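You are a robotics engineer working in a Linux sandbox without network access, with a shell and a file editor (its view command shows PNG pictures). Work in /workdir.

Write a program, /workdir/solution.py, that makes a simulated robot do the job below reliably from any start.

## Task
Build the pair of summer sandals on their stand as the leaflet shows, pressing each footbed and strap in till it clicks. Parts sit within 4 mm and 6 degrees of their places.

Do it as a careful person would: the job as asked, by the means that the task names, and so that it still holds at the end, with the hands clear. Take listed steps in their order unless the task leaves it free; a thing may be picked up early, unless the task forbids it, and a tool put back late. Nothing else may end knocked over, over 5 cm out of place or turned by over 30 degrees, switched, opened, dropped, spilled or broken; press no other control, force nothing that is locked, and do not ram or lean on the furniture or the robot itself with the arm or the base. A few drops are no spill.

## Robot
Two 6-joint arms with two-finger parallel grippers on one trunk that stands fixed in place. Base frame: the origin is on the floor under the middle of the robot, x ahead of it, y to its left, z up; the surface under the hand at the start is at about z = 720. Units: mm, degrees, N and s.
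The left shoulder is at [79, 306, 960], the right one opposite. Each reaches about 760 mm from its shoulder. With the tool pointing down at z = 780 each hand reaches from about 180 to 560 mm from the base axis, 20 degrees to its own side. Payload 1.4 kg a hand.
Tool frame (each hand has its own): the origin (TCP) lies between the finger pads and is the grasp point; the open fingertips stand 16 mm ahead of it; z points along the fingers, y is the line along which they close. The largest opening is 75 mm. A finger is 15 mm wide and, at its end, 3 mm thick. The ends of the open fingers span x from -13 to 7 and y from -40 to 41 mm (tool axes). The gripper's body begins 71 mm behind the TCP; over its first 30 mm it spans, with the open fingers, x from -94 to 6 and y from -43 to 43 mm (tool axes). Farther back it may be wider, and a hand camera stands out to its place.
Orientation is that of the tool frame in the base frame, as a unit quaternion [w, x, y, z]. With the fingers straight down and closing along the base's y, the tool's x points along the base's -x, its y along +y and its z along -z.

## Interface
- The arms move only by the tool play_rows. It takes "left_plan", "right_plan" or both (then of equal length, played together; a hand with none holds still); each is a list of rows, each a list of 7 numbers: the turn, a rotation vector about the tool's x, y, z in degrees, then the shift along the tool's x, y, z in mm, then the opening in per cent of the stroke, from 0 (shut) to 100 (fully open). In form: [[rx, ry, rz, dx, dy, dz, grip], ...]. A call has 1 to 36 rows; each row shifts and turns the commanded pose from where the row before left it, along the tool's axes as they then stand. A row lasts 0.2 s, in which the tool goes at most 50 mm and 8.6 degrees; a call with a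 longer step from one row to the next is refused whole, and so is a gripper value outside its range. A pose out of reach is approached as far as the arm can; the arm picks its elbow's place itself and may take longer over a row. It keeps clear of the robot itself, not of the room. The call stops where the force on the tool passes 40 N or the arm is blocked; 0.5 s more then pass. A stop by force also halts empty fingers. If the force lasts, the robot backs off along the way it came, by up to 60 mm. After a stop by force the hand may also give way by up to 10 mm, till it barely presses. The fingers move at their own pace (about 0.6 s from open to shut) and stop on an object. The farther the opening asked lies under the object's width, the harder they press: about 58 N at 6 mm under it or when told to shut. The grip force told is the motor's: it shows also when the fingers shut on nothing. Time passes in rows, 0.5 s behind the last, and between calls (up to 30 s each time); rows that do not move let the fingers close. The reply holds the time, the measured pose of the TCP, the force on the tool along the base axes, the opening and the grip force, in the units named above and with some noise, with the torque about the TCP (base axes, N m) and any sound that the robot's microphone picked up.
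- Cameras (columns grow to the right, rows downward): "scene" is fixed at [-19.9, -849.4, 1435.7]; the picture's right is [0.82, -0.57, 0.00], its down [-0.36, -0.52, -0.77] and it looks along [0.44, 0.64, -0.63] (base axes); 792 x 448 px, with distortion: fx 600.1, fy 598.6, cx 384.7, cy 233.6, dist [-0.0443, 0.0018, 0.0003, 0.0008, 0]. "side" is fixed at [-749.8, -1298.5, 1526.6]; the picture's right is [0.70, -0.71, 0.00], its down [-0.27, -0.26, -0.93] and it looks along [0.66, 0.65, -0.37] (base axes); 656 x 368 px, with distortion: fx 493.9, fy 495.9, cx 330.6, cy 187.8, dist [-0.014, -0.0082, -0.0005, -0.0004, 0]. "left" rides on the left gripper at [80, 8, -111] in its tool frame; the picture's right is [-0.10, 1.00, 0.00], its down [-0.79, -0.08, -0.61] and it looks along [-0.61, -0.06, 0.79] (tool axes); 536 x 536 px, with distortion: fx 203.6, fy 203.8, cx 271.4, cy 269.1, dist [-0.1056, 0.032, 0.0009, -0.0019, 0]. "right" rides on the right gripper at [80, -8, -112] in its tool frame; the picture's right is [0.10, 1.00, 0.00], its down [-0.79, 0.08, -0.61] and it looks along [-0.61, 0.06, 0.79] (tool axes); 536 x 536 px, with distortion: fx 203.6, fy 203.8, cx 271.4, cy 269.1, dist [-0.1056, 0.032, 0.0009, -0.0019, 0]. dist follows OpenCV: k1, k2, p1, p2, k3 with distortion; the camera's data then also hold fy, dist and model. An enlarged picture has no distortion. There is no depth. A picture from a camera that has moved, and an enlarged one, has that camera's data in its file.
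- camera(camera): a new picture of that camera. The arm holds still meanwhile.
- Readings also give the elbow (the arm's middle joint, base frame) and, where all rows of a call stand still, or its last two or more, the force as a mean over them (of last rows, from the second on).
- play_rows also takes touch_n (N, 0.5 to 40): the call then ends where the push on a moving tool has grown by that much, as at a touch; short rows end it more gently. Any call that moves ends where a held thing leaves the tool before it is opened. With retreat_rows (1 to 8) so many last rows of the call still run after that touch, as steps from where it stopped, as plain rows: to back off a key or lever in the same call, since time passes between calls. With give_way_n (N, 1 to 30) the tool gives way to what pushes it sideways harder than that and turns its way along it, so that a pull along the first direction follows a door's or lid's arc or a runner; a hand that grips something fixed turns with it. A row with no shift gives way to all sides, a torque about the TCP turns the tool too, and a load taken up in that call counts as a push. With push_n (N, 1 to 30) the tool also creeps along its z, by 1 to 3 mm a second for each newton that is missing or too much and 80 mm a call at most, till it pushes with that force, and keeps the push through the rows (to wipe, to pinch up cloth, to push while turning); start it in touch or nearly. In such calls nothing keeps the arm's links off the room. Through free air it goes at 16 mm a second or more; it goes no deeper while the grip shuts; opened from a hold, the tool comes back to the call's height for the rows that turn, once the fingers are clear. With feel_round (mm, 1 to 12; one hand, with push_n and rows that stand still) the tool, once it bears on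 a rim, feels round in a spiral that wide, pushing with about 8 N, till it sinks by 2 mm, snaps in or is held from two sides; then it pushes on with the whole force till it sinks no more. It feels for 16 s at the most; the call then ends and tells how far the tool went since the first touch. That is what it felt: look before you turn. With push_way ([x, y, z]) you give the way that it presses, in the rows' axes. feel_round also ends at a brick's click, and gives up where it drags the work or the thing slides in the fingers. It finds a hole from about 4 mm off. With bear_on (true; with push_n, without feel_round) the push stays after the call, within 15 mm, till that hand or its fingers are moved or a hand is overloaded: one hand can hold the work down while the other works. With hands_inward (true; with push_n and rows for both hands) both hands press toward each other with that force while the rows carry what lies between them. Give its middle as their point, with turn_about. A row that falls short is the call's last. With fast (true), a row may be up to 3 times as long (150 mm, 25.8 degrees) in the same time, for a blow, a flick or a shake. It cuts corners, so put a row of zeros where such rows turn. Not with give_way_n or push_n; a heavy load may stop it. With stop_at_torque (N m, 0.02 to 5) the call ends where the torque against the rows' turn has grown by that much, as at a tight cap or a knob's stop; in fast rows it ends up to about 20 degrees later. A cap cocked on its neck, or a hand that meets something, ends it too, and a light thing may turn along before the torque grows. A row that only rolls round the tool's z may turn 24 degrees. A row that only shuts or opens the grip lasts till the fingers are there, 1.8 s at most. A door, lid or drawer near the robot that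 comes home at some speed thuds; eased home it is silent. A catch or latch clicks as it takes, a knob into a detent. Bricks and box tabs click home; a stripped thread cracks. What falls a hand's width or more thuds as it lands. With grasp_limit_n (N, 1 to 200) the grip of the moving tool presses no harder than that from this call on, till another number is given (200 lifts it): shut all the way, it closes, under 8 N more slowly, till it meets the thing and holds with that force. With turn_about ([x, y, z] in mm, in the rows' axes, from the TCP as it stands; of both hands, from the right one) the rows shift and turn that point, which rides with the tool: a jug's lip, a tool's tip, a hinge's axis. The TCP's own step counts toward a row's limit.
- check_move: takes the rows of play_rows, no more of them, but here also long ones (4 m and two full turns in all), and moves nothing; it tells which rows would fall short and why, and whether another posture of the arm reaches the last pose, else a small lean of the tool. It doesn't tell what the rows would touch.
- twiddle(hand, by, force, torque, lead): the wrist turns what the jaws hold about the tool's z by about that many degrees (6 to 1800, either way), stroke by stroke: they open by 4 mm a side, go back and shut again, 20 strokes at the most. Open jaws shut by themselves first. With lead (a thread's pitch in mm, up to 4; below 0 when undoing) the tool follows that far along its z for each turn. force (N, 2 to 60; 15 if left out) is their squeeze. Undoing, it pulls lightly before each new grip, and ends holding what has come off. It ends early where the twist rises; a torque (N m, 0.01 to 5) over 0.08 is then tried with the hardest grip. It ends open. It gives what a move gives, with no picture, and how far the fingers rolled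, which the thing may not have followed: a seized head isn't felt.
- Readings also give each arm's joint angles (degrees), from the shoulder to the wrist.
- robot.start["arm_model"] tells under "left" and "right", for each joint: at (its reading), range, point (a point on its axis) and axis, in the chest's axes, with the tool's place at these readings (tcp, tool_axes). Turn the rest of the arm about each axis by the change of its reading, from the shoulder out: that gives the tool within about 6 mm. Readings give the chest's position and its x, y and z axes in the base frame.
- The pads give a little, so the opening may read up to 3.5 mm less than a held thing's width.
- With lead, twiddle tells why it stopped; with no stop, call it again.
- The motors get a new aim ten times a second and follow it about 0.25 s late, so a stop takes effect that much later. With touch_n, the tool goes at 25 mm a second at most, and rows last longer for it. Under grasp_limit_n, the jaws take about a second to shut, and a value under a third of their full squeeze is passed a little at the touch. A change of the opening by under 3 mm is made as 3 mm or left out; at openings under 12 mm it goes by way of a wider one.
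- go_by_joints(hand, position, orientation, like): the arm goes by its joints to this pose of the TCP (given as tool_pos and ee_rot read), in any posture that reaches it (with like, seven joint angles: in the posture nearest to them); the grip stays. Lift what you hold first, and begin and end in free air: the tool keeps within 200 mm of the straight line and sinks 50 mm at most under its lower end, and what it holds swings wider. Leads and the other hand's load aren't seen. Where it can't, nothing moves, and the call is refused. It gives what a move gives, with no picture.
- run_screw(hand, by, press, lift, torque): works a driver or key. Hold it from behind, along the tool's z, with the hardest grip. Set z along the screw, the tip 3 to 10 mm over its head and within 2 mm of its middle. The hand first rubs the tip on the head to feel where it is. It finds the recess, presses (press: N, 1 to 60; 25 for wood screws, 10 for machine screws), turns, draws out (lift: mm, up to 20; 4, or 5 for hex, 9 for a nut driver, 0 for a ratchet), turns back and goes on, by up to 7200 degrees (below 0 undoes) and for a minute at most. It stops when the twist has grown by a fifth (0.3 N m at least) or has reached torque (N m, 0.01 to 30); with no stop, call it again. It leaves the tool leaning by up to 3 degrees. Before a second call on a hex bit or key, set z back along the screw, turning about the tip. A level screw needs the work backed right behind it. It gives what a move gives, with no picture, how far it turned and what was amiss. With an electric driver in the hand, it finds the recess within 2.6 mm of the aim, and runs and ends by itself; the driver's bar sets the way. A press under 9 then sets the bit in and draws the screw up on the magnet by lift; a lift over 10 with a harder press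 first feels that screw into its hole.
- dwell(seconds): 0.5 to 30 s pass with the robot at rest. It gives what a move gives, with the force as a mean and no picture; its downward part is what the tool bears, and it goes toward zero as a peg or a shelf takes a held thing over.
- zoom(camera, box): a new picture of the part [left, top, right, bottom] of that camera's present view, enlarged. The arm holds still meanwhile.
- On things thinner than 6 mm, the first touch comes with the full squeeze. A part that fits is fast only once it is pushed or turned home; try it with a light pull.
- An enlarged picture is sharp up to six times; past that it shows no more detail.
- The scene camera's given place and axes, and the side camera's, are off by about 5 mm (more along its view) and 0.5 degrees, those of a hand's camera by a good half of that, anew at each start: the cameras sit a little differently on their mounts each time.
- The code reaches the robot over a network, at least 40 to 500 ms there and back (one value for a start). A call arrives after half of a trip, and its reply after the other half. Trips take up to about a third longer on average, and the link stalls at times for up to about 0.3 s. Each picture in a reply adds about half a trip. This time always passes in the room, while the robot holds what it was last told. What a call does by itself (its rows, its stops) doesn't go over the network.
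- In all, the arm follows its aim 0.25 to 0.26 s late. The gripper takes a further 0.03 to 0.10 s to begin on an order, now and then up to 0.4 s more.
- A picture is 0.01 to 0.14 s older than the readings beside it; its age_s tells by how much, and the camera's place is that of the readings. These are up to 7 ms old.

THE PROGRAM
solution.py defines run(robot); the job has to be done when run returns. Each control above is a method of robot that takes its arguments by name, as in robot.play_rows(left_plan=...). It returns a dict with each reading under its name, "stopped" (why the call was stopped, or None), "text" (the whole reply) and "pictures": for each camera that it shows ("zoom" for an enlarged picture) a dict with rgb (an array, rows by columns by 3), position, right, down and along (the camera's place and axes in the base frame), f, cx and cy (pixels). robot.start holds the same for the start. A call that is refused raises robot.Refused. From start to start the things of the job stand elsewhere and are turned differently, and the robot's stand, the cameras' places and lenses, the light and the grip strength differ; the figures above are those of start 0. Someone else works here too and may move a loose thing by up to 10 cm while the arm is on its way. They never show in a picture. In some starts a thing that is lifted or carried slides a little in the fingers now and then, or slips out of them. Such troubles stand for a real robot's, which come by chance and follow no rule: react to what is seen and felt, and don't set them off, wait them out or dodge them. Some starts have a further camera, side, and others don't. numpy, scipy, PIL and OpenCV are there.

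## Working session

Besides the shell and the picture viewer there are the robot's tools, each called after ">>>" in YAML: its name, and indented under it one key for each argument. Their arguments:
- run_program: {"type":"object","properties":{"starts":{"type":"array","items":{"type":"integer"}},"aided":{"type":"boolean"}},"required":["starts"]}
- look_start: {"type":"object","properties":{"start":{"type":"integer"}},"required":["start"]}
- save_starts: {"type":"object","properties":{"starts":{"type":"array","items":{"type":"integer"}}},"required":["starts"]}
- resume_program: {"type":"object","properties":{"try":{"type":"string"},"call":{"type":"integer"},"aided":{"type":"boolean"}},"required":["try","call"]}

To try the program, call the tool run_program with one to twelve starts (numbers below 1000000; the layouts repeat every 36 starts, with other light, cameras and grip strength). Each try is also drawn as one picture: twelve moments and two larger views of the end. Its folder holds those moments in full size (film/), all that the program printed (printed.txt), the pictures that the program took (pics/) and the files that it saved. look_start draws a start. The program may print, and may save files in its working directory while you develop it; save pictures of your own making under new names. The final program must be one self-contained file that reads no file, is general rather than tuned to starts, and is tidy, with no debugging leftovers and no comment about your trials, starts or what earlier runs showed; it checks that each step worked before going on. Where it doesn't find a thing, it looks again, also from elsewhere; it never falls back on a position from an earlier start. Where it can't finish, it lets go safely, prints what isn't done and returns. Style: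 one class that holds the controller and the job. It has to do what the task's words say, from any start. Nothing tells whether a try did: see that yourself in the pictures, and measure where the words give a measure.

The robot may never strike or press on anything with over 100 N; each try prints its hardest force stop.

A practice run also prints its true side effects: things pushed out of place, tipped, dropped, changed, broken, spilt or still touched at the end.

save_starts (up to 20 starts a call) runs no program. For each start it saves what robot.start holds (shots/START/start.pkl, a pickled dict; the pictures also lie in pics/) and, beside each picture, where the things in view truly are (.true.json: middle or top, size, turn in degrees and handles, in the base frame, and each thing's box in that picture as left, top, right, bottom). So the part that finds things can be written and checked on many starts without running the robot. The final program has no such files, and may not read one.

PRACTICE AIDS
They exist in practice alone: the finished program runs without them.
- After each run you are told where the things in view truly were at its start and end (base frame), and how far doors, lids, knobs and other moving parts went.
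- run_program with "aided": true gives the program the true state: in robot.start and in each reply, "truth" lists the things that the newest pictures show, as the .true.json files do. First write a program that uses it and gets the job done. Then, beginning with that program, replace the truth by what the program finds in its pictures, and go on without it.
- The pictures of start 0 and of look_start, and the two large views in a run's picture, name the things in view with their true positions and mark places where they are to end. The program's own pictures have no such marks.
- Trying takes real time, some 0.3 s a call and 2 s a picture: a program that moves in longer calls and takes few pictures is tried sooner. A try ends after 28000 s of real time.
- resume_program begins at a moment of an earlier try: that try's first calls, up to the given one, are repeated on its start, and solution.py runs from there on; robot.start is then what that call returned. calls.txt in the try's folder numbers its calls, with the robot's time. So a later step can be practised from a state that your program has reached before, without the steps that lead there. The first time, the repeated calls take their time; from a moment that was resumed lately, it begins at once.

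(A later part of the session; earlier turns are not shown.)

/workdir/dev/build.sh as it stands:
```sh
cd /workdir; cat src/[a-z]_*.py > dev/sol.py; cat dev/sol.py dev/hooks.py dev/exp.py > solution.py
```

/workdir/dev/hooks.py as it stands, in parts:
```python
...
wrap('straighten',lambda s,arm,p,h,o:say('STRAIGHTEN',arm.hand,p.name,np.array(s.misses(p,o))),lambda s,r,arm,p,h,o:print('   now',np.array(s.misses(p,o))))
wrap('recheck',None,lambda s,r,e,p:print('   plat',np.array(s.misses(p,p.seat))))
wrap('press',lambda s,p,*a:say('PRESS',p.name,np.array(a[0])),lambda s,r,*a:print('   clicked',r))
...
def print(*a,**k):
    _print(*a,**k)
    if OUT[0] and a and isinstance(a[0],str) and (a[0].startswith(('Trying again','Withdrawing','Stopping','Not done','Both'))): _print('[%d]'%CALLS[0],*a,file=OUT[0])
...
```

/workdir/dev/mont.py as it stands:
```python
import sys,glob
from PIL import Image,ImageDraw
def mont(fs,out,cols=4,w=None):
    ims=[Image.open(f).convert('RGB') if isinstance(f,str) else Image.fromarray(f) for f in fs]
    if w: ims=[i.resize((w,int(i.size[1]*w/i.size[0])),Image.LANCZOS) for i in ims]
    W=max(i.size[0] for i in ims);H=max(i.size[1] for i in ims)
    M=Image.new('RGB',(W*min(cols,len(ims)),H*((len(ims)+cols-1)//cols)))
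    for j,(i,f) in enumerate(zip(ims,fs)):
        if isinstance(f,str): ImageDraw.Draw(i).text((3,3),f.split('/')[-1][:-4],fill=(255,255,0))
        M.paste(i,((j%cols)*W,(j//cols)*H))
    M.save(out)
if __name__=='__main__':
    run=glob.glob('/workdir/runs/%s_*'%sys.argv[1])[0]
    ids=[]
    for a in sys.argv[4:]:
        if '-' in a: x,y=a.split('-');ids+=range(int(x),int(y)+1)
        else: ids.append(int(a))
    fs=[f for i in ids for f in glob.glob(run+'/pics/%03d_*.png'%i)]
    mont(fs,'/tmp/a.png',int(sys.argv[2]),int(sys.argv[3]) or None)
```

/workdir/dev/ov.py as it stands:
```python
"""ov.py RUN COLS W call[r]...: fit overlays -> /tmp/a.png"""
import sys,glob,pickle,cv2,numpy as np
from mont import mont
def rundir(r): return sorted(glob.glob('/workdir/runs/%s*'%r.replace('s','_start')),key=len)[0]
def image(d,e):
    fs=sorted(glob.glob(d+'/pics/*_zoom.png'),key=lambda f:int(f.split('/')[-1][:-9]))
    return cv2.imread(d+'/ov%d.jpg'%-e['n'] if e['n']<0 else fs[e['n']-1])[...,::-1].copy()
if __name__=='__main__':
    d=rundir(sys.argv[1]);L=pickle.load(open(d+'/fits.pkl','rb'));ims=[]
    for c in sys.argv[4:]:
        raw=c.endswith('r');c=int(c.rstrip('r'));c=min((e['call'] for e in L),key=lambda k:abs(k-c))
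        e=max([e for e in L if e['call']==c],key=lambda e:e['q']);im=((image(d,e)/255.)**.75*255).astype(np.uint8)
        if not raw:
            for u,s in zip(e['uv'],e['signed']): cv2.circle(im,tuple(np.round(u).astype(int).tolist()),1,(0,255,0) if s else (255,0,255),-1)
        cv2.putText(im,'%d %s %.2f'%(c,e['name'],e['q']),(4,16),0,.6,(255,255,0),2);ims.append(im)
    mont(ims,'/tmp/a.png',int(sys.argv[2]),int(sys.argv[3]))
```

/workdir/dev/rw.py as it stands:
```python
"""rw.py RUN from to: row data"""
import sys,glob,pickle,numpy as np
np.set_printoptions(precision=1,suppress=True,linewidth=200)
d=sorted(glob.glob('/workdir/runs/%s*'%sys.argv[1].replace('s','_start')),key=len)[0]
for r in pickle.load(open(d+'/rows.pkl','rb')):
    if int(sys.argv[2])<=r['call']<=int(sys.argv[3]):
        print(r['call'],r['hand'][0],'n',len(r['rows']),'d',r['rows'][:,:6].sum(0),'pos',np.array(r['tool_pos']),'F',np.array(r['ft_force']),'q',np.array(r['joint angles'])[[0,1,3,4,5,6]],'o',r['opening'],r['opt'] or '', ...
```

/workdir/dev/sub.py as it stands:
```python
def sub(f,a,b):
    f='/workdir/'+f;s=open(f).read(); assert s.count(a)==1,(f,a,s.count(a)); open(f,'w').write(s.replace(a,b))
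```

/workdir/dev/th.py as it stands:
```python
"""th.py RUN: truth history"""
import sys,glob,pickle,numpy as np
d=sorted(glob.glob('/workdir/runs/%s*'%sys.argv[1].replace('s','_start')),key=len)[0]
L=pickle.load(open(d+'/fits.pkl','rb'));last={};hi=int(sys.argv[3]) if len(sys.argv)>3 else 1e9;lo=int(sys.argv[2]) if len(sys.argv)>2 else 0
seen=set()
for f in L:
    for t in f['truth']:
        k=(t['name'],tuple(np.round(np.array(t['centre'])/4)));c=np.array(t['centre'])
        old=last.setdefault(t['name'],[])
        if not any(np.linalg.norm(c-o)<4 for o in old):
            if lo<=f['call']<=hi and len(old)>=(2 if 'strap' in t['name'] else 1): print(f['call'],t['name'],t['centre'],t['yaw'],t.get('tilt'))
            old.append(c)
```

>>> run_program:
  starts: [13,14,16,19,21,23,26,27,28,29]
  aided: true

```text
start 13: the program ran to its end; ended at 1025 s after 597 calls; force stops 0; side effects: none; picture: runs/024_start13/film.png
truly, at the start (base frame, mm): sandal stand middle [497.0, -71.0, 740.0], turned -91.0 degrees; left cork platform middle [532.0, 139.0, 741.0], turned -91.0 degrees; right cork platform middle [522.0, -282.0, 741.0], turned -91.0 degrees; left footbed middle [519.0, -408.0, 735.0], turned -91.0 degrees; red toe strap middle [536.0, -529.0, 735.0], turned -85.0 degrees; white middle strap middle [314.0, 311.0, 733.0], turned -41.0 degrees; blue instep strap middle [351.0, -322.0, 773.0], turned -91.0 degrees; right footbed middle [535.0, 265.0, 735.0], turned -91.0 degrees; red toe strap middle [598.0, 362.0, 740.0], turned -153.0 degrees; white middle strap middle [334.0, -527.0, 730.0], turned -29.0 degrees; blue instep strap middle [363.0, 188.0, 773.0], turned -91.0 degrees; teal felt board middle [492.0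, -71.0, 728.0], turned -91.0 degrees
truly, at the end (base frame, mm): sandal stand middle [497.0, -71.0, 740.0], turned -91.0 degrees; left cork platform middle [499.0, -9.0, 755.0], turned -92.0 degrees; right cork platform middle [496.0, -132.0, 755.0], turned -91.0 degrees; left footbed middle [499.0, -10.0, 769.0], turned -92.0 degrees; red toe strap middle [499.0, -426.0, 739.0], turned -11.0 degrees; white middle strap middle [314.0, 311.0, 733.0], turned -41.0 degrees; blue instep strap middle [351.0, -322.0, 773.0], turned -91.0 degrees; right footbed middle [496.0, -132.0, 769.0], turned -91.0 degrees; red toe strap middle [598.0, 362.0, 740.0], turned -153.0 degrees; white middle strap middle [334.0, -527.0, 730.0], turned -29.0 degrees; blue instep strap middle [363.0, 188.0, 773.0], turned -91.0 degrees; floral shorts middle [459.0, 519.0, 754.0], its own corners (two of the hem, then the upper outer ends) [[449.0, 473.0, 721.0], [578.0, 482.0, 721.0], [578.0, 586.0, 725.0], [429.0, 612.0, 722.0]], the middle of its top edge [535.0, 539.0, 721.0], 18% lying open
[415] Trying again: the red strap slipped out of the fingers
[448] Trying again: the red strap slipped out of the fingers
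[491] Trying again: the red strap slipped out of the fingers
[525] Trying again: the right arm was held up on its way
[582] Stopping: can't find the right platform
[597] Not done: red strap (left sandal), red strap (right sandal), white strap (left sandal), white strap (right sandal), blue strap (left sandal), blue strap (right sandal), the last check

start 14: the program ran to its end; ended at 1363 s after 860 calls; force stops 0; side effects: none; picture: runs/024_start14/film.png
truly, at the start (base frame, mm): sandal stand middle [415.0, -90.0, 740.0], turned -91.0 degrees; left cork platform middle [447.0, 120.0, 741.0], turned -91.0 degrees; right cork platform middle [443.0, -301.0, 741.0], turned -91.0 degrees; left footbed middle [441.0, -427.0, 735.0], turned -91.0 degrees; red toe strap middle [394.0, -604.0, 730.0], turned -131.0 degrees; white middle strap middle [230.0, 329.0, 734.0], turned 80.0 degrees; blue instep strap middle [272.0, -343.0, 773.0], turned -91.0 degrees; right footbed middle [449.0, 247.0, 735.0], turned -91.0 degrees; red toe strap middle [459.0, 328.0, 755.0], turned -1.0 degrees; white middle strap middle [538.0, -543.0, 736.0], turned -95.0 degrees; blue instep strap middle [278.0, 167.0, 773.0], turned -91.0 degrees; floral shorts middle [359.0, 469.0, 754.0], its own corners (two of the hem, then the upper outer ends) [[349.0, 423.0, 721.0], [478.0, 432.0, 721.0], [478.0, 536.0, 725.0], [329.0, 562.0, 722.0]], the middle of its top edge [435.0, 489.0, 721.0], 18% lying open; teal felt board middle [410.0, -90.0, 728.0], turned -91.0 degrees; leaflet middle [712.0, -149.0, 853.0], turned -93.0 degrees
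truly, at the end (base frame, mm): sandal stand middle [415.0, -90.0, 740.0], turned -91.0 degrees; left cork platform middle [415.0, -26.0, 755.0], turned -91.0 degrees; right cork platform middle [415.0, -151.0, 755.0], turned -91.0 degrees; left footbed middle [415.0, -27.0, 769.0], turned -91.0 degrees; red toe strap middle [495.0, -148.0, 775.0], turned 90.0 degrees; white middle strap middle [453.0, -153.0, 783.0], turned 90.0 degrees; blue instep strap middle [407.0, -156.0, 793.0], turned 90.0 degrees; right footbed middle [415.0, -151.0, 769.0], turned -90.0 degrees; red toe strap middle [495.0, -31.0, 775.0], turned -91.0 degrees; white middle strap middle [453.0, -25.0, 783.0], turned 90.0 degrees; blue instep strap middle [407.0, -21.0, 793.0], turned -91.0 degrees; floral shorts middle [359.0, 469.0, 754.0], its own corners (two of the hem, then the upper outer ends) [[349.0, 423.0, 721.0], [478.0, 432.0, 721.0], [478.0, 536.0, 725.0], [329.0, 562.0, 722.0]], the middle of its top edge [435.0, 489.0, 721.0], 18% lying open
[160] Trying again: the left platform slipped out of the fingers
[644] Trying again: the left arm was held up on its way
[860] Both sandals are built.

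start 16: the program ran to its end; ended at 1624 s after 1015 calls; force stops 0; side effects: none; picture: runs/024_start16/film.png
truly, at the start (base frame, mm): sandal stand middle [460.0, -52.0, 740.0], turned -90.0 degrees; left cork platform middle [491.0, 159.0, 741.0], turned -90.0 degrees; right cork platform middle [489.0, -262.0, 741.0], turned -90.0 degrees; left footbed middle [489.0, -389.0, 735.0], turned -90.0 degrees; red toe strap middle [485.0, -466.0, 739.0], turned 20.0 degrees; white middle strap middle [324.0, 394.0, 736.0], turned 9.0 degrees; blue instep strap middle [319.0, -306.0, 773.0], turned -90.0 degrees; right footbed middle [491.0, 285.0, 735.0], turned -90.0 degrees; red toe strap middle [501.0, 366.0, 755.0], turned 0.0 degrees; white middle strap middle [415.0, -559.0, 730.0], turned 34.0 degrees; blue instep strap middle [321.0, 204.0, 773.0], turned -90.0 degrees; floral shorts middle [409.0, 519.0, 753.0], its own corners (two of the hem, then the upper outer ends) [[399.0, 473.0, 721.0], [528.0, 482.0, 721.0], [528.0, 586.0, 725.0], [379.0, 612.0, 722.0]], the middle of its top edge [485.0, 539.0, 721.0], 18% lying open
truly, at the end (base frame, mm): sandal stand middle [460.0, -52.0, 740.0], turned -90.0 degrees; left cork platform middle [461.0, 11.0, 755.0], turned -91.0 degrees; right cork platform middle [460.0, -113.0, 755.0], turned -90.0 degrees; left footbed middle [461.0, 10.0, 769.0], turned -91.0 degrees; red toe strap middle [540.0, -109.0, 775.0], turned 90.0 degrees; white middle strap middle [498.0, -114.0, 783.0], turned 90.0 degrees; blue instep strap middle [452.0, -118.0, 793.0], turned 90.0 degrees; right footbed middle [459.0, -112.0, 769.0], turned -90.0 degrees; red toe strap middle [541.0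, 5.0, 775.0], turned -91.0 degrees; white middle strap middle [499.0, 12.0, 783.0], turned 89.0 degrees; blue instep strap middle [454.0, 16.0, 793.0], turned -91.0 degrees; floral shorts middle [409.0, 519.0, 753.0], its own corners (two of the hem, then the upper outer ends) [[399.0, 473.0, 721.0], [528.0, 482.0, 721.0], [528.0, 586.0, 725.0], [379.0, 612.0, 722.0]], the middle of its top edge [485.0, 539.0, 721.0], 18% lying open
[254] Trying again: the right footbed slipped out of the fingers
[404] Trying again: the left footbed slipped out of the fingers
[565] Trying again: the red strap slipped out of the fingers
[581] Trying again: the red strap isn't where it was
[610] Trying again: the left arm was held up on its way
[1015] Both sandals are built.

start 19: the program ran to its end; ended at 1929 s after 1236 calls; force stops 0; side effects: none; picture: runs/024_start19/film.png
truly, at the start (base frame, mm): sandal stand middle [397.0, -68.0, 740.0], turned -89.0 degrees; left cork platform middle [425.0, 143.0, 741.0], turned -89.0 degrees; right cork platform middle [429.0, -278.0, 741.0], turned -89.0 degrees; left footbed middle [431.0, -405.0, 735.0], turned -89.0 degrees; red toe strap middle [465.0, -547.0, 730.0], turned -151.0 degrees; white middle strap middle [307.0, 346.0, 739.0], turned 32.0 degrees; blue instep strap middle [260.0, -324.0, 773.0], turned -89.0 degrees; right footbed middle [424.0, 269.0, 735.0], turned -89.0 degrees; red toe strap middle [433.0, 350.0, 755.0], turned 1.0 degrees; white middle strap middle [346.0, -536.0, 733.0], turned 13.0 degrees; blue instep strap middle [255.0, 186.0, 773.0], turned -89.0 degrees; floral shorts middle [359.0, 519.0, 754.0], its own corners (two of the hem, then the upper outer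 ends) [[349.0, 473.0, 721.0], [478.0, 482.0, 721.0], [478.0, 586.0, 725.0], [329.0, 612.0, 722.0]], the middle of its top edge [435.0, 539.0, 721.0], 18% lying open; teal felt board middle [392.0, -68.0, 728.0], turned -89.0 degrees
truly, at the end (base frame, mm): sandal stand middle [397.0, -68.0, 740.0], turned -89.0 degrees; left cork platform middle [397.0, -6.0, 755.0], turned -89.0 degrees; right cork platform middle [398.0, -129.0, 755.0], turned -89.0 degrees; left footbed middle [397.0, -7.0, 769.0], turned -90.0 degrees; red toe strap middle [479.0, -124.0, 775.0], turned 91.0 degrees; white middle strap middle [437.0, -131.0, 783.0], turned 91.0 degrees; blue instep strap middle [391.0, -135.0, 793.0], turned 90.0 degrees; right footbed middle [398.0, -129.0, 769.0], turned -88.0 degrees; red toe strap middle [477.0, -9.0, 775.0], turned -89.0 degrees; white middle strap middle [435.0, -4.0, 783.0], turned 91.0 degrees; blue instep strap middle [389.0, -1.0, 793.0], turned -89.0 degrees; floral shorts middle [359.0, 519.0, 754.0], its own corners (two of the hem, then the upper outer ends) [[349.0, 473.0, 721.0], [478.0, 482.0, 721.0], [478.0, 586.0, 725.0], [329.0, 612.0, 722.0]], the middle of its top edge [435.0, 539.0, 721.0], 18% lying open
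[261] Trying again: the right footbed slipped out of the fingers
[382] Trying again: the left footbed slipped out of the fingers
[637] Trying again: the white strap can't be put down as it is held
[858] Trying again: the blue strap slipped out of the fingers
[881] Trying again: the blue strap slipped out of the fingers
[905] Trying again: the blue strap slipped out of the fingers
[1134] Trying again: the left platform doesn't go in
[1236] Both sandals are built.

start 21: the program ran to its end; ended at 1443 s after 764 calls; force stops 0; side effects: none; picture: runs/024_start21/film.png
truly, at the start (base frame, mm): sandal stand middle [460.0, -100.0, 740.0], turned -90.0 degrees; left cork platform middle [490.0, 110.0, 741.0], turned -90.0 degrees; right cork platform middle [490.0, -311.0, 741.0], turned -90.0 degrees; left footbed middle [490.0, -437.0, 735.0], turned -90.0 degrees; red toe strap middle [521.0, -612.0, 730.0], turned -29.0 degrees; white middle strap middle [312.0, 250.0, 737.0], turned 7.0 degrees; blue instep strap middle [320.0, -355.0, 773.0], turned -90.0 degrees; right footbed middle [490.0, 237.0, 735.0], turned -90.0 degrees; red toe strap middle [448.0, 331.0, 740.0], turned 64.0 degrees; white middle strap middle [354.0, -581.0, 730.0], turned -2.0 degrees; blue instep strap middle [320.0, 155.0, 773.0], turned -90.0 degrees; floral shorts middle [409.0, 469.0, 753.0], its own corners (two of the hem, then the upper outer ends) [[399.0, 423.0, 721.0], [528.0, 432.0, 721.0], [528.0, 536.0, 725.0], [379.0, 562.0, 722.0]], the middle of its top edge [485.0, 489.0, 721.0], 18% lying open; teal felt board middle [455.0, -100.0, 728.0], turned -90.0 degrees
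truly, at the end (base frame, mm): sandal stand middle [460.0, -101.0, 740.0], turned -90.0 degrees; left cork platform middle [458.0, -40.0, 755.0], turned -90.0 degrees; right cork platform middle [461.0, -163.0, 755.0], turned -90.0 degrees; left footbed middle [503.0, -161.0, 781.0], turned -91.0 degrees; red toe strap middle [521.0, -612.0, 730.0], turned -29.0 degrees; white middle strap middle [312.0, 250.0, 737.0], turned 7.0 degrees; blue instep strap middle [320.0, -355.0, 773.0], turned -90.0 degrees; right footbed middle [461.0, -162.0, 769.0], turned -89.0 degrees; red toe strap middle [448.0, 331.0, 740.0], turned 64.0 degrees; white middle strap middle [354.0, -581.0, 730.0], turned -2.0 degrees; blue instep strap middle [320.0, 155.0, 773.0], turned -90.0 degrees; floral shorts middle [409.0, 469.0, 753.0], its own corners (two of the hem, then the upper outer ends) [[399.0, 423.0, 721.0], [528.0, 432.0, 721.0], [528.0, 536.0, 725.0], [379.0, 562.0, 722.0]], the middle of its top edge [485.0, 489.0, 721.0], 18% lying open
[313] Trying again: the left footbed slipped out of the fingers
[395] Trying again: the left footbed didn't click
[411] Trying again: the fingers missed the left footbed
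[429] Trying again: the fingers missed the left footbed
[450] Trying again: the fingers missed the left footbed
[473] Trying again: the fingers missed the left footbed
[495] Trying again: the fingers missed the left footbed
[513] Trying again: the fingers missed the left footbed
[530] Trying again: the fingers missed the left footbed
[552] Trying again: the fingers missed the left footbed
[572] Trying again: the fingers missed the left footbed
[592] Trying again: the fingers missed the left footbed
[613] Trying again: the fingers missed the left footbed
[632] Trying again: the fingers missed the left footbed
[654] Trying again: the fingers missed the left footbed
[672] Trying again: the fingers missed the left footbed
[693] Trying again: the fingers missed the left footbed
[719] Trying again: the left footbed didn't click
[738] Trying again: the fingers missed the left footbed
[758] Trying again: the fingers missed the left footbed
[761] Stopping: too many tries have failed
[764] Not done: left footbed (left sandal), red strap (left sandal), red strap (right sandal), white strap (left sandal), white strap (right sandal), blue strap (left sandal), blue strap (right sandal), the last check

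start 23: the program ran to its end; ended at 1227 s after 632 calls; force stops 0; side effects: none; picture: runs/024_start23/film.png
truly, at the start (base frame, mm): sandal stand middle [457.0, -78.0, 740.0], turned -89.0 degrees; left cork platform middle [483.0, 133.0, 741.0], turned -89.0 degrees; right cork platform middle [492.0, -288.0, 741.0], turned -89.0 degrees; left footbed middle [495.0, -415.0, 735.0], turned -89.0 degrees; red toe strap middle [463.0, -496.0, 739.0], turned 151.0 degrees; white middle strap middle [309.0, 271.0, 739.0], turned 163.0 degrees; blue instep strap middle [323.0, -336.0, 773.0], turned -89.0 degrees; right footbed middle [480.0, 259.0, 735.0], turned -89.0 degrees; red toe strap middle [488.0, 340.0, 755.0], turned 1.0 degrees; white middle strap middle [300.0, -481.0, 736.0], turned -108.0 degrees; blue instep strap middle [312.0, 174.0, 773.0], turned -89.0 degrees; floral shorts middle [409.0, 469.0, 754.0], its own corners (two of the hem, then the upper outer ends) [[399.0, 423.0, 721.0], [528.0, 432.0, 721.0], [528.0, 536.0, 725.0], [379.0, 562.0, 722.0]], the middle of its top edge [485.0, 489.0, 721.0], 18% lying open; teal felt board middle [452.0, -78.0, 728.0], turned -89.0 degrees
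truly, at the end (base frame, mm): sandal stand middle [428.0, -97.0, 740.0], turned -102.0 degrees; left cork platform middle [439.0, -37.0, 755.0], turned -102.0 degrees; right cork platform middle [328.0, -181.0, 765.0], turned -130.0 degrees; left footbed middle [438.0, -38.0, 769.0], turned -102.0 degrees; red toe strap middle [392.0, -233.0, 774.0], turned 50.0 degrees; white middle strap middle [309.0, 271.0, 739.0], turned 163.0 degrees; blue instep strap middle [323.0, -336.0, 773.0], turned -89.0 degrees; right footbed middle [327.0, -185.0, 779.0], turned -130.0 degrees; red toe strap middle [516.0, -58.0, 775.0], turned -102.0 degrees; white middle strap middle [402.0, -294.0, 760.0], turned 82.0 degrees; blue instep strap middle [312.0, 174.0, 773.0], turned -89.0 degrees; floral shorts middle [409.0, 469.0, 754.0], its own corners (two of the hem, then the upper outer ends) [[399.0, 423.0, 721.0], [528.0, 432.0, 721.0], [528.0, 536.0, 725.0], [379.0, 562.0, 722.0]], the middle of its top edge [485.0, 489.0, 721.0], 18% lying open
[142] Trying again: the left platform slipped out of the fingers
[396] Trying again: the red strap slipped out of the fingers
[574] Trying again: the right arm was held up on its way
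[618] Stopping: can't find the right platform
[628] Withdrawing: the right arm is held up
[632] Not done: white strap (left sandal), white strap (right sandal), blue strap (left sandal), blue strap (right sandal), the last check

start 26: the program ran to its end; ended at 1996 s after 1112 calls; force stops 0; side effects: none; picture: runs/024_start26/film.png
truly, at the start (base frame, mm): sandal stand middle [468.0, -118.0, 740.0], turned -89.0 degrees; left cork platform middle [493.0, 94.0, 741.0], turned -89.0 degrees; right cork platform middle [504.0, -327.0, 741.0], turned -89.0 degrees; left footbed middle [507.0, -454.0, 735.0], turned -89.0 degrees; red toe strap middle [597.0, -587.0, 733.0], turned 23.0 degrees; white middle strap middle [325.0, 306.0, 739.0], turned 22.0 degrees; blue instep strap middle [335.0, -376.0, 773.0], turned -89.0 degrees; right footbed middle [490.0, 220.0, 735.0], turned -89.0 degrees; red toe strap middle [498.0, 301.0, 755.0], turned 1.0 degrees; white middle strap middle [351.0, -601.0, 730.0], turned -169.0 degrees; blue instep strap middle [322.0, 134.0, 773.0], turned -89.0 degrees; floral shorts middle [409.0, 469.0, 754.0], its own corners (two of the hem, then the upper outer ends) [[399.0, 423.0, 721.0], [528.0, 432.0, 721.0], [528.0, 536.0, 725.0], [379.0, 562.0, 722.0]], the middle of its top edge [485.0, 489.0, 721.0], 18% lying open; teal felt board middle [463.0, -118.0, 728.0], turned -89.0 degrees
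truly, at the end (base frame, mm): sandal stand middle [468.0, -118.0, 740.0], turned -89.0 degrees; left cork platform middle [467.0, -54.0, 755.0], turned -89.0 degrees; right cork platform middle [470.0, -182.0, 755.0], turned -88.0 degrees; left footbed middle [467.0, -55.0, 769.0], turned -89.0 degrees; red toe strap middle [551.0, -176.0, 775.0], turned 91.0 degrees; white middle strap middle [509.0, -183.0, 783.0], turned 91.0 degrees; blue instep strap middle [463.0, -188.0, 793.0], turned 92.0 degrees; right footbed middle [470.0, -181.0, 769.0], turned -88.0 degrees; red toe strap middle [548.0, -56.0, 775.0], turned -89.0 degrees; white middle strap middle [506.0, -52.0, 783.0], turned 91.0 degrees; blue instep strap middle [460.0, -49.0, 793.0], turned -88.0 degrees; floral shorts middle [409.0, 469.0, 753.0], its own corners (two of the hem, then the upper outer ends) [[399.0, 423.0, 721.0], [528.0, 432.0, 721.0], [528.0, 536.0, 725.0], [379.0, 562.0, 722.0]], the middle of its top edge [485.0, 489.0, 721.0], 18% lying open
[143] Trying again: the left platform slipped out of the fingers
[181] Trying again: the left platform slipped out of the fingers
[409] Trying again: the left footbed slipped out of the fingers
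[529] Trying again: the red strap slipped out of the fingers
[550] Trying again: the red strap isn't where it was
[641] Trying again: the red strap slipped out of the fingers
[731] Trying again: the white strap slipped out of the fingers
[766] Trying again: the white strap slipped out of the fingers
[931] Trying again: the blue strap slipped out of the fingers
[1112] Both sandals are built.

start 27: the program ran to its end; ended at 1942 s after 1018 calls; force stops 0; side effects: none; picture: runs/024_start27/film.png
truly, at the start (base frame, mm): sandal stand middle [510.0, 0.0, 740.0], turned -90.0 degrees; left cork platform middle [540.0, 210.0, 741.0], turned -90.0 degrees; right cork platform middle [540.0, -211.0, 741.0], turned -90.0 degrees; left footbed middle [509.0, -502.0, 726.0], turned 82.0 degrees; red toe strap middle [558.0, -341.0, 739.0], turned -49.0 degrees; white middle strap middle [356.0, 417.0, 735.0], turned -118.0 degrees; blue instep strap middle [370.0, -255.0, 773.0], turned -90.0 degrees; right footbed middle [540.0, 337.0, 735.0], turned -90.0 degrees; red toe strap middle [515.0, 444.0, 737.0], turned -167.0 degrees; white middle strap middle [397.0, -365.0, 739.0], turned -1.0 degrees; blue instep strap middle [370.0, 255.0, 773.0], turned -90.0 degrees; teal felt board middle [505.0, 0.0, 728.0], turned -90.0 degrees
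truly, at the end (base frame, mm): sandal stand middle [510.0, 0.0, 740.0], turned -90.0 degrees; left cork platform middle [511.0, 63.0, 755.0], turned -91.0 degrees; right cork platform middle [511.0, -63.0, 755.0], turned -90.0 degrees; left footbed middle [511.0, 62.0, 769.0], turned -90.0 degrees; red toe strap middle [592.0, 58.0, 775.0], turned 89.0 degrees; white middle strap middle [549.0, -65.0, 783.0], turned 90.0 degrees; blue instep strap middle [370.0, -255.0, 773.0], turned -90.0 degrees; right footbed middle [511.0, -63.0, 769.0], turned -89.0 degrees; red toe strap middle [591.0, -59.0, 775.0], turned 91.0 degrees; white middle strap middle [429.0, -349.0, 739.0], turned -70.0 degrees; blue instep strap middle [370.0, 255.0, 773.0], turned -90.0 degrees; floral shorts middle [459.0, 569.0, 753.0], its own corners (two of the hem, then the upper outer ends) [[449.0, 523.0, 721.0], [579.0, 532.0, 721.0], [577.0, 636.0, 726.0], [429.0, 662.0, 722.0]], the middle of its top edge [535.0, 589.0, 721.0], 18% lying open
[192] Trying again: the right platform slipped out of the fingers
[345] Trying again: the left footbed slipped out of the fingers
[554] Trying again: the red strap slipped out of the fingers
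[590] Trying again: the red strap slipped out of the fingers
[647] Trying again: the left arm was held up on its way
[835] Trying again: the white strap slipped out of the fingers
[933] Trying again: the right arm was held up on its way
[1001] Stopping: can't find the right platform
[1018] Not done: white strap (left sandal), blue strap (left sandal), blue strap (right sandal), the last check

start 28: the program ran to its end; ended at 482 s after 263 calls; force stops 0; side effects: none; picture: runs/024_start28/film.png
truly, at the start (base frame, mm): sandal stand middle [410.0, -50.0, 740.0], turned -90.0 degrees; left cork platform middle [475.0, 154.0, 741.0], turned 91.0 degrees; right cork platform middle [440.0, -261.0, 741.0], turned -90.0 degrees; left footbed middle [440.0, -387.0, 735.0], turned -90.0 degrees; red toe strap middle [411.0, -509.0, 736.0], turned -31.0 degrees; white middle strap middle [504.0, 366.0, 739.0], turned -21.0 degrees; blue instep strap middle [270.0, -305.0, 773.0], turned -90.0 degrees; right footbed middle [440.0, 287.0, 735.0], turned -90.0 degrees; red toe strap middle [350.0, 389.0, 739.0], turned -159.0 degrees; white middle strap middle [306.0, -494.0, 738.0], turned 7.0 degrees; blue instep strap middle [270.0, 205.0, 773.0], turned -90.0 degrees; floral shorts middle [359.0, 519.0, 754.0], its own corners (two of the hem, then the upper outer ends) [[349.0, 473.0, 721.0], [478.0, 482.0, 721.0], [478.0, 586.0, 725.0], [329.0, 612.0, 722.0]], the middle of its top edge [435.0, 539.0, 721.0], 18% lying open; teal felt board middle [405.0, -50.0, 728.0], turned -90.0 degrees
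truly, at the end (base frame, mm): sandal stand middle [410.0, -50.0, 740.0], turned -90.0 degrees; left cork platform middle [409.0, 12.0, 755.0], turned -90.0 degrees; right cork platform middle [440.0, -261.0, 741.0], turned -90.0 degrees; left footbed middle [440.0, -387.0, 735.0], turned -90.0 degrees; red toe strap middle [411.0, -509.0, 736.0], turned -31.0 degrees; white middle strap middle [504.0, 366.0, 739.0], turned -21.0 degrees; blue instep strap middle [270.0, -305.0, 773.0], turned -90.0 degrees; right footbed middle [440.0, 287.0, 735.0], turned -90.0 degrees; red toe strap middle [350.0, 389.0, 739.0], turned -159.0 degrees; white middle strap middle [306.0, -494.0, 738.0], turned 7.0 degrees; blue instep strap middle [270.0, 205.0, 773.0], turned -90.0 degrees; teal felt board middle [405.0, -50.0, 728.0], turned -90.0 degrees; leaflet middle [715.0, -74.0, 853.0], turned -89.0 degrees
print('   plat',np.array(s.misses(p,p.seat))))
                                                                ~~~~~~~~^^^^^^^^^^
  File "solution.py", line 1577, in misses
    T, marks = inv(self.where(seat.parent) @ seat.T) @ self.where(part), np.array([(0, -110, 0), (-40, 70, 0), (40, 70, 0)])
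                              ^^^^^^^^^^^
AttributeError: 'NoneType' object has no attribute 'parent'

start 29: the program ran to its end; ended at 2655 s after 1645 calls; force stops 0; side effects: none; picture: runs/024_start29/film.png
truly, at the start (base frame, mm): sandal stand middle [472.0, -96.0, 740.0], turned -88.0 degrees; left cork platform middle [494.0, 115.0, 741.0], turned -88.0 degrees; right cork platform middle [509.0, -305.0, 741.0], turned -88.0 degrees; left footbed middle [513.0, -432.0, 735.0], turned -88.0 degrees; red toe strap middle [506.0, -607.0, 730.0], turned -177.0 degrees; white middle strap middle [318.0, 281.0, 763.0], turned -88.0 degrees; blue instep strap middle [341.0, -356.0, 773.0], turned -88.0 degrees; right footbed middle [490.0, 242.0, 735.0], turned -88.0 degrees; red toe strap middle [594.0, 368.0, 735.0], turned 108.0 degrees; white middle strap middle [318.0, -551.0, 735.0], turned -132.0 degrees; blue instep strap middle [323.0, 154.0, 773.0], turned -88.0 degrees; floral shorts middle [409.0, 469.0, 754.0], its own corners (two of the hem, then the upper outer ends) [[399.0, 423.0, 721.0], [528.0, 432.0, 721.0], [527.0, 536.0, 725.0], [379.0, 562.0, 722.0]], the middle of its top edge [485.0, 489.0, 721.0], 18% lying open; teal felt board middle [467.0, -96.0, 728.0], turned -88.0 degrees
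truly, at the end (base frame, mm): sandal stand middle [472.0, -97.0, 740.0], turned -88.0 degrees; left cork platform middle [468.0, -34.0, 755.0], turned -88.0 degrees; right cork platform middle [474.0, -159.0, 755.0], turned -87.0 degrees; left footbed middle [468.0, -34.0, 769.0], turned -88.0 degrees; red toe strap middle [555.0, -151.0, 775.0], turned 93.0 degrees; white middle strap middle [507.0, -31.0, 783.0], turned -89.0 degrees; blue instep strap middle [467.0, -165.0, 793.0], turned 93.0 degrees; right footbed middle [474.0, -158.0, 769.0], turned -88.0 degrees; red toe strap middle [549.0, -36.0, 775.0], turned 91.0 degrees; white middle strap middle [513.0, -159.0, 783.0], turned 93.0 degrees; blue instep strap middle [461.0, -29.0, 793.0], turned 91.0 degrees; floral shorts middle [409.0, 469.0, 753.0], its own corners (two of the hem, then the upper outer ends) [[399.0, 423.0, 721.0], [528.0, 432.0, 721.0], [528.0, 536.0, 725.0], [379.0, 562.0, 722.0]], the middle of its top edge [485.0, 489.0, 721.0], 18% lying open
[149] Trying again: the left platform slipped out of the fingers
[184] Trying again: the left platform slipped out of the fingers
[259] Trying again: the right platform slipped out of the fingers
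[293] Trying again: the right platform slipped out of the fingers
[342] Trying again: the right platform slipped out of the fingers
[666] Trying again: no free way for the left arm
[686] Trying again: the red strap slipped out of the fingers
[789] Trying again: there is no room for the fingers at the red strap
[819] Trying again: the left arm was held up on its way
[894] Trying again: the left platform slipped out of the fingers
[1095] Trying again: the white strap slipped out of the fingers
[1129] Trying again: the white strap slipped out of the fingers
[1163] Trying again: the white strap slipped out of the fingers
[1376] Trying again: the blue strap slipped out of the fingers
[1645] Both sandals are built.
```

```bash
cd /workdir; cd dev; python3 - <<'EOF'
from sub import sub
sub('dev/hooks.py',"lambda s,r,e,p:print('   plat'","lambda s,r,e,p:p.seat and print('   plat'")
EOF
cd ..; python3 dev/lg.py 024s13 515 548 | cut -c1-330; echo; python3 dev/lg.py 024s27 922 960 | cut -c1-330
```

```text
 r:rs.86/151 s1.2(1) s0.9(1) r:rs.84/128
[522 t=870] PUT right red strap left opening 2.6 toolz [9. 4. -1.] cost 5.2 q [37. 64. 106. -74. 105. -85.]
[524] TEST DROP at row 23 of 29
Trying again: the right arm was held up on its way
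[525 t=887] BACK OFF
[526 t=888] LOCATE left platform
[526 t=888] CONFIRM left platform l:ST.95/47 l:lp.72/127 l:ST.95/62 l:lp.65/113 l:lp.71/116 l:BO.88/36 sure True
[533 t=904] LOCATE right platform
[533 t=904] CONFIRM right platform sure False
[533 t=904] OVERVIEW left [492 -131]
[533 t=904] OVERVIEW left [492 -131]
[533 t=904] OVERVIEW left [492 -131]
[533 t=904] OVERVIEW left [493 -132]
[533 t=904] OVERVIEW left [492 -131]
[533 t=904] OVERVIEW left [524 -132]
[533 t=904] OVERVIEW left [399 -131]
[533 t=904] OVERVIEW left [530 -131]
[533 t=904] OVERVIEW left [376 -132]
[533 t=904] OVERVIEW left [530 -132]
[533 t=904] OVERVIEW left [362 -129]
[533 t=904] OVERVIEW left [530 -230]
[533 t=904] OVERVIEW left [530 0]
[533 t=904] OVERVIEW left [392 -253]
[533 t=904] OVERVIEW left [407 20]
[540 t=915] OVERVIEW left [530 4]
[540 t=915] OVERVIEW left [530 -269]
[540 t=915] OVERVIEW left [530 12]
[547 t=923] OVERVIEW left [316 -119]
[547 t=923] OVERVIEW left [316 -123]
[547 t=923] OVERVIEW left [492 -131]
[547 t=923] OVERVIEW left [352 -132]
[547 t=923] OVERVIEW left [530 -262]
[547 t=923] OVERVIEW left [530 66]

 r:ws.77/134
[929 t=1739] PUT right white strap left opening 2.9 toolz [10. 1. 0.] cost 1.5 q [53. 77. 79. -67. 140. -90.]
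[932] TEST DROP at row 3 of 19
Trying again: the right arm was held up on its way
[933 t=1761] BACK OFF
[934 t=1762] LOCATE left platform
[934 t=1762] CONFIRM left platform l:ST.99/25 l:lp.64/116 l:lp.67/106 l:ST.73/89!3 l:lp.80/139 l:BO.94/49 sure True
[941 t=1777] LOCATE right platform
[941 t=1777] CONFIRM right platform l:ST.75/40 l:rp.82/149 sure False
[944 t=1785] OVERVIEW left [509 -67]
[944 t=1785] OVERVIEW left [509 -67]
[944 t=1785] OVERVIEW left [509 -68]
[944 t=1785] OVERVIEW left [510 -67]
[944 t=1785] OVERVIEW left [509 -68]
[944 t=1785] OVERVIEW left [479 -67]
[944 t=1785] OVERVIEW left [530 -68]
[944 t=1785] OVERVIEW left [399 -67]
[944 t=1785] OVERVIEW left [530 -68]
[944 t=1785] OVERVIEW left [381 -68]
[944 t=1785] OVERVIEW left [530 18]
[944 t=1785] OVERVIEW left [530 -194]
[944 t=1785] OVERVIEW left [376 3]
[944 t=1785] OVERVIEW left [530 64]
FOUND right platform [512.3 -68.1 741. ] off truth [1.3 -2.3 -2.1]
[951 t=1792] CONFIRM right platform sure False
[951 t=1792] OVERVIEW left [316 -166]
[951 t=1792] OVERVIEW left [316 -167]
[951 t=1792] OVERVIEW left [316 -168]
[951 t=1792] OVERVIEW left [448 -283]
[951 t=1792] OVERVIEW left [316 26]
[958 t=1804] OVERVIEW left [530 130]
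```

```bash
cd /workdir; python3 dev/lg.py 024s23 545 590 | cut -c1-400; python3 dev/th.py 024s23 545 600; python3 dev/rw.py 024s23 571 576 | cut -c1-250
```

```text
 r:lp.67/139 r:lp.74/110 r:BO.80/47 sure True in:True [0.4 -0.9 -0.2 0.8 0.1 1.6]
[546 t=1032] PRESS red strap [0. 0. 34.8] r:ST.96/17 r:rs.79/115 s0.8(1) [555] HEARD snap [[-0.8, -2.1, 17.8]] r:ST.91/17 r:lp.72/141 plat [2. 0.7] clicked True
[560 t=1055] TAKE right white strap at [308. -495.5 736.2] w 2.6 toolz [2. 3. -9.] cost 4.4 q [-59. 40. 119. 33. 73. 51.] r:ws.77/121!3 s0.7(2) s0.6(1) r:ws.71/99!8
[571 t=1081] PUT right white strap left opening 4.1 toolz [10. -3. 0.] cost 1.5 q [53. 71. 96. -78. 157. -91.]
[573] TEST DROP at row 25 of 36
Trying again: the right arm was held up on its way
[574 t=1099] BACK OFF
[576 t=1101] LOCATE left platform
[576 t=1101] CONFIRM left platform l:ST.76/79 l:lp.71/119 l:ST.84/59 l:lp.70/129 l:lp.70/129 l:BO.92/19 sure True
[583 t=1116] LOCATE right platform
[583 t=1116] CONFIRM right platform sure False
[583 t=1116] OVERVIEW left [456 -151]
[583 t=1116] OVERVIEW left [456 -151]
[583 t=1116] OVERVIEW left [455 -151]
[583 t=1116] OVERVIEW left [456 -151]
[583 t=1116] OVERVIEW left [455 -151]
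[583 t=1116] OVERVIEW left [487 -151]
[583 t=1116] OVERVIEW left [363 -150]
[583 t=1116] OVERVIEW left [530 -151]
[583 t=1116] OVERVIEW left [343 -151]
[583 t=1116] OVERVIEW left [530 -150]
[583 t=1116] OVERVIEW left [331 -151]
[583 t=1116] OVERVIEW left [530 -221]
[583 t=1116] OVERVIEW left [467 18]
[583 t=1116] OVERVIEW left [385 -294]
[583 t=1116] OVERVIEW left [530 -40]
[583 t=1116] OVERVIEW left [316 -67]
[583 t=1116] OVERVIEW left [530 -287]
[583 t=1116] OVERVIEW left [320 -271]
[583 t=1116] OVERVIEW left [530 -12]
[583 t=1116] OVERVIEW left [316 -23]
[590 t=1128] OVERVIEW left [456 -151]
[590 t=1128] OVERVIEW left [316 -151]
[590 t=1128] OVERVIEW left [530 -147]
[590 t=1128] OVERVIEW left [470 -398]
[590 t=1128] OVERVIEW left [459 100]
571 white middle strap [298.0, -482.0, 772.0] -114.0 92
578 white middle strap [583.0, -63.0, 860.0] 88.0 6
572 r n 36 d [  3.  -36.6 -81.6 -11.3 189.3  -3.5] pos [ 467.2 -455.1  824.2] F [-0.5  1.4 -0.2] q [-19.4  33.1  98.5  26.8  96.9  11.8] o 4.1   
573 r n 28 d [  36.2  -53.2  -90.9 -353.5  212.5 -136.5] pos [573.6 -66.2 889.2] F [ 0.  -0.9  0. ] q [ 41.3  58.   93.5 -54.5 146.8 -80. ] o 12.9   
574 r n 1 d [0. 0. 0. 0. 0. 0.] pos [573.2 -66.7 890.1] F [0.4 0.1 0.3] q [ 41.2  58.   93.7 -55.2 146.7 -80.2] o 4.1   
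575 l n 1 d [ 0.7 -0.6  0.3 -1.  -1.6 -0.9] pos [ 247.8  461.6 1019.1] F [ 0.  -0.6 -0.8] q [-40.8   0.4  94.7  80.   89.5  -1.3] o 75.1   
576 r n 1 d [ 0.3  0.1 -0.6  0.2  1.8 -1.5] pos [573.4 -66.3 891.9] F [ 0.9 -0.1  0.3] q [ 41.3  58.1  93.8 -55.9 146.7 -81.2] o 4.1   
```

```bash
cd /workdir; python3 dev/lg.py 024s21 308 432 | cut -c1-420; python3 dev/th.py 024s21 300 450; cd dev; python3 ov.py 024s21 4 390 324 326 398 404 >/dev/null
```

```text
 r:lf.92/54
[311 t=644] PUT right left footbed left opening 43.5 toolz [2. 0. -10.] cost 0 q [36. 47. 83. 38. 98. 34.]
[312] TEST DROP at row 20 of 32
Trying again: the left footbed slipped out of the fingers
[313 t=652] BACK OFF
[314 t=653] LOCATE left platform
[314 t=653] CONFIRM left platform r:ST.74/66 r:lp.76/204 r:ST.58/34 r:ST.56/22!9 r:lp.68/226 r:lp.69/226 r:BO.84/54 sure True
[322 t=665] LOCATE left footbed
[322 t=665] OVERVIEW right [484 -102]
[329 t=673] OVERVIEW right [426 -121]
[336 t=680] OVERVIEW right [530 -104]
[343 t=688] OVERVIEW right [316 -178]
[350 t=697] OVERVIEW right [316 -178]
[357 t=705] OVERVIEW right [530 -233]
FOUND left footbed [455.1 -44.2 764.3] off truth [-47.8 112.6 -10.6]
[364 t=715] CONFIRM left footbed r:ST.53/35 r:ST.54/34!5 r:lf.90/43!12 r:ST.58/47 r:ST.58/45 r:lf.85/37 r:BO.72/49 sure True
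[371 t=728] LOCATE right platform
[371 t=728] CONFIRM right platform r:ST.73/111 r:rp.52/199 r:rp.52/224 r:ST.82/44 r:rp.51/198 r:rp.52/199 r:BO.90/64 sure True in:True [-0.9 -2.3 1.4 -1.3 0.5 -2.3]
[378 t=739] PRESS left footbed [0 -20 12] r:ST.69/54 r:ST.75/58!3 r:lf.68/24 r:lf.75/25!8 s1.6(2) r:ST.69/53 r:ST.73/58!5 r:lp.76/186 plat [1.2 1.5] clicked False
Trying again: the left footbed didn't click
[395 t=767] BACK OFF
[396 t=769] LOCATE left footbed
[396 t=769] CONFIRM left footbed r:ST.00/49 r:lf.60/37!4 r:lf.60/32!3 r:ST.82/58 r:lf.55/24!3 r:lf.84/24!5 r:BO.83/48 sure True in:False [-1.2 -0.2 0.6 -2.4 -1.9 -2.1]
[403 t=777] TAKE right left footbed at [451.9 -33.7 760.2] w 44.5 toolz [1. 0. -10.] cost 2.1 q [35. 54. 71. 49. 94. 32.] r:lf.58/33 r:lf.63/33!4 s0.8(1) s0.4(1)
Trying again: the fingers missed the left footbed
[411 t=793] BACK OFF s0.8(1)
[414 t=797] LOCATE left footbed
[414 t=797] CONFIRM left footbed r:ST.67/60 r:ST.27/73!10 r:lf.78/30 r:ST.52/69 r:ST.58/78!7 r:lf.82/22 r:BO.86/45 sure True in:False [-1.4 -0.8 -0.8 -1.6 -3. -2.8]
[422 t=807] TAKE right left footbed at [450.9 -34.4 759.4] w 44.5 toolz [3. -0. -9.] cost 2.7 q [39. 44. 90. 29. 103. 36.] r:lf.65/43!5 r:lf.66/45!5 s0.4(1)
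Trying again: the fingers missed the left footbed
[429 t=822] BACK OFF s3.3(1)
311 left footbed [489.0, -437.0, 773.0] -90.0 1
317 left footbed [503.0, -160.0, 781.0] -91.0 0
```

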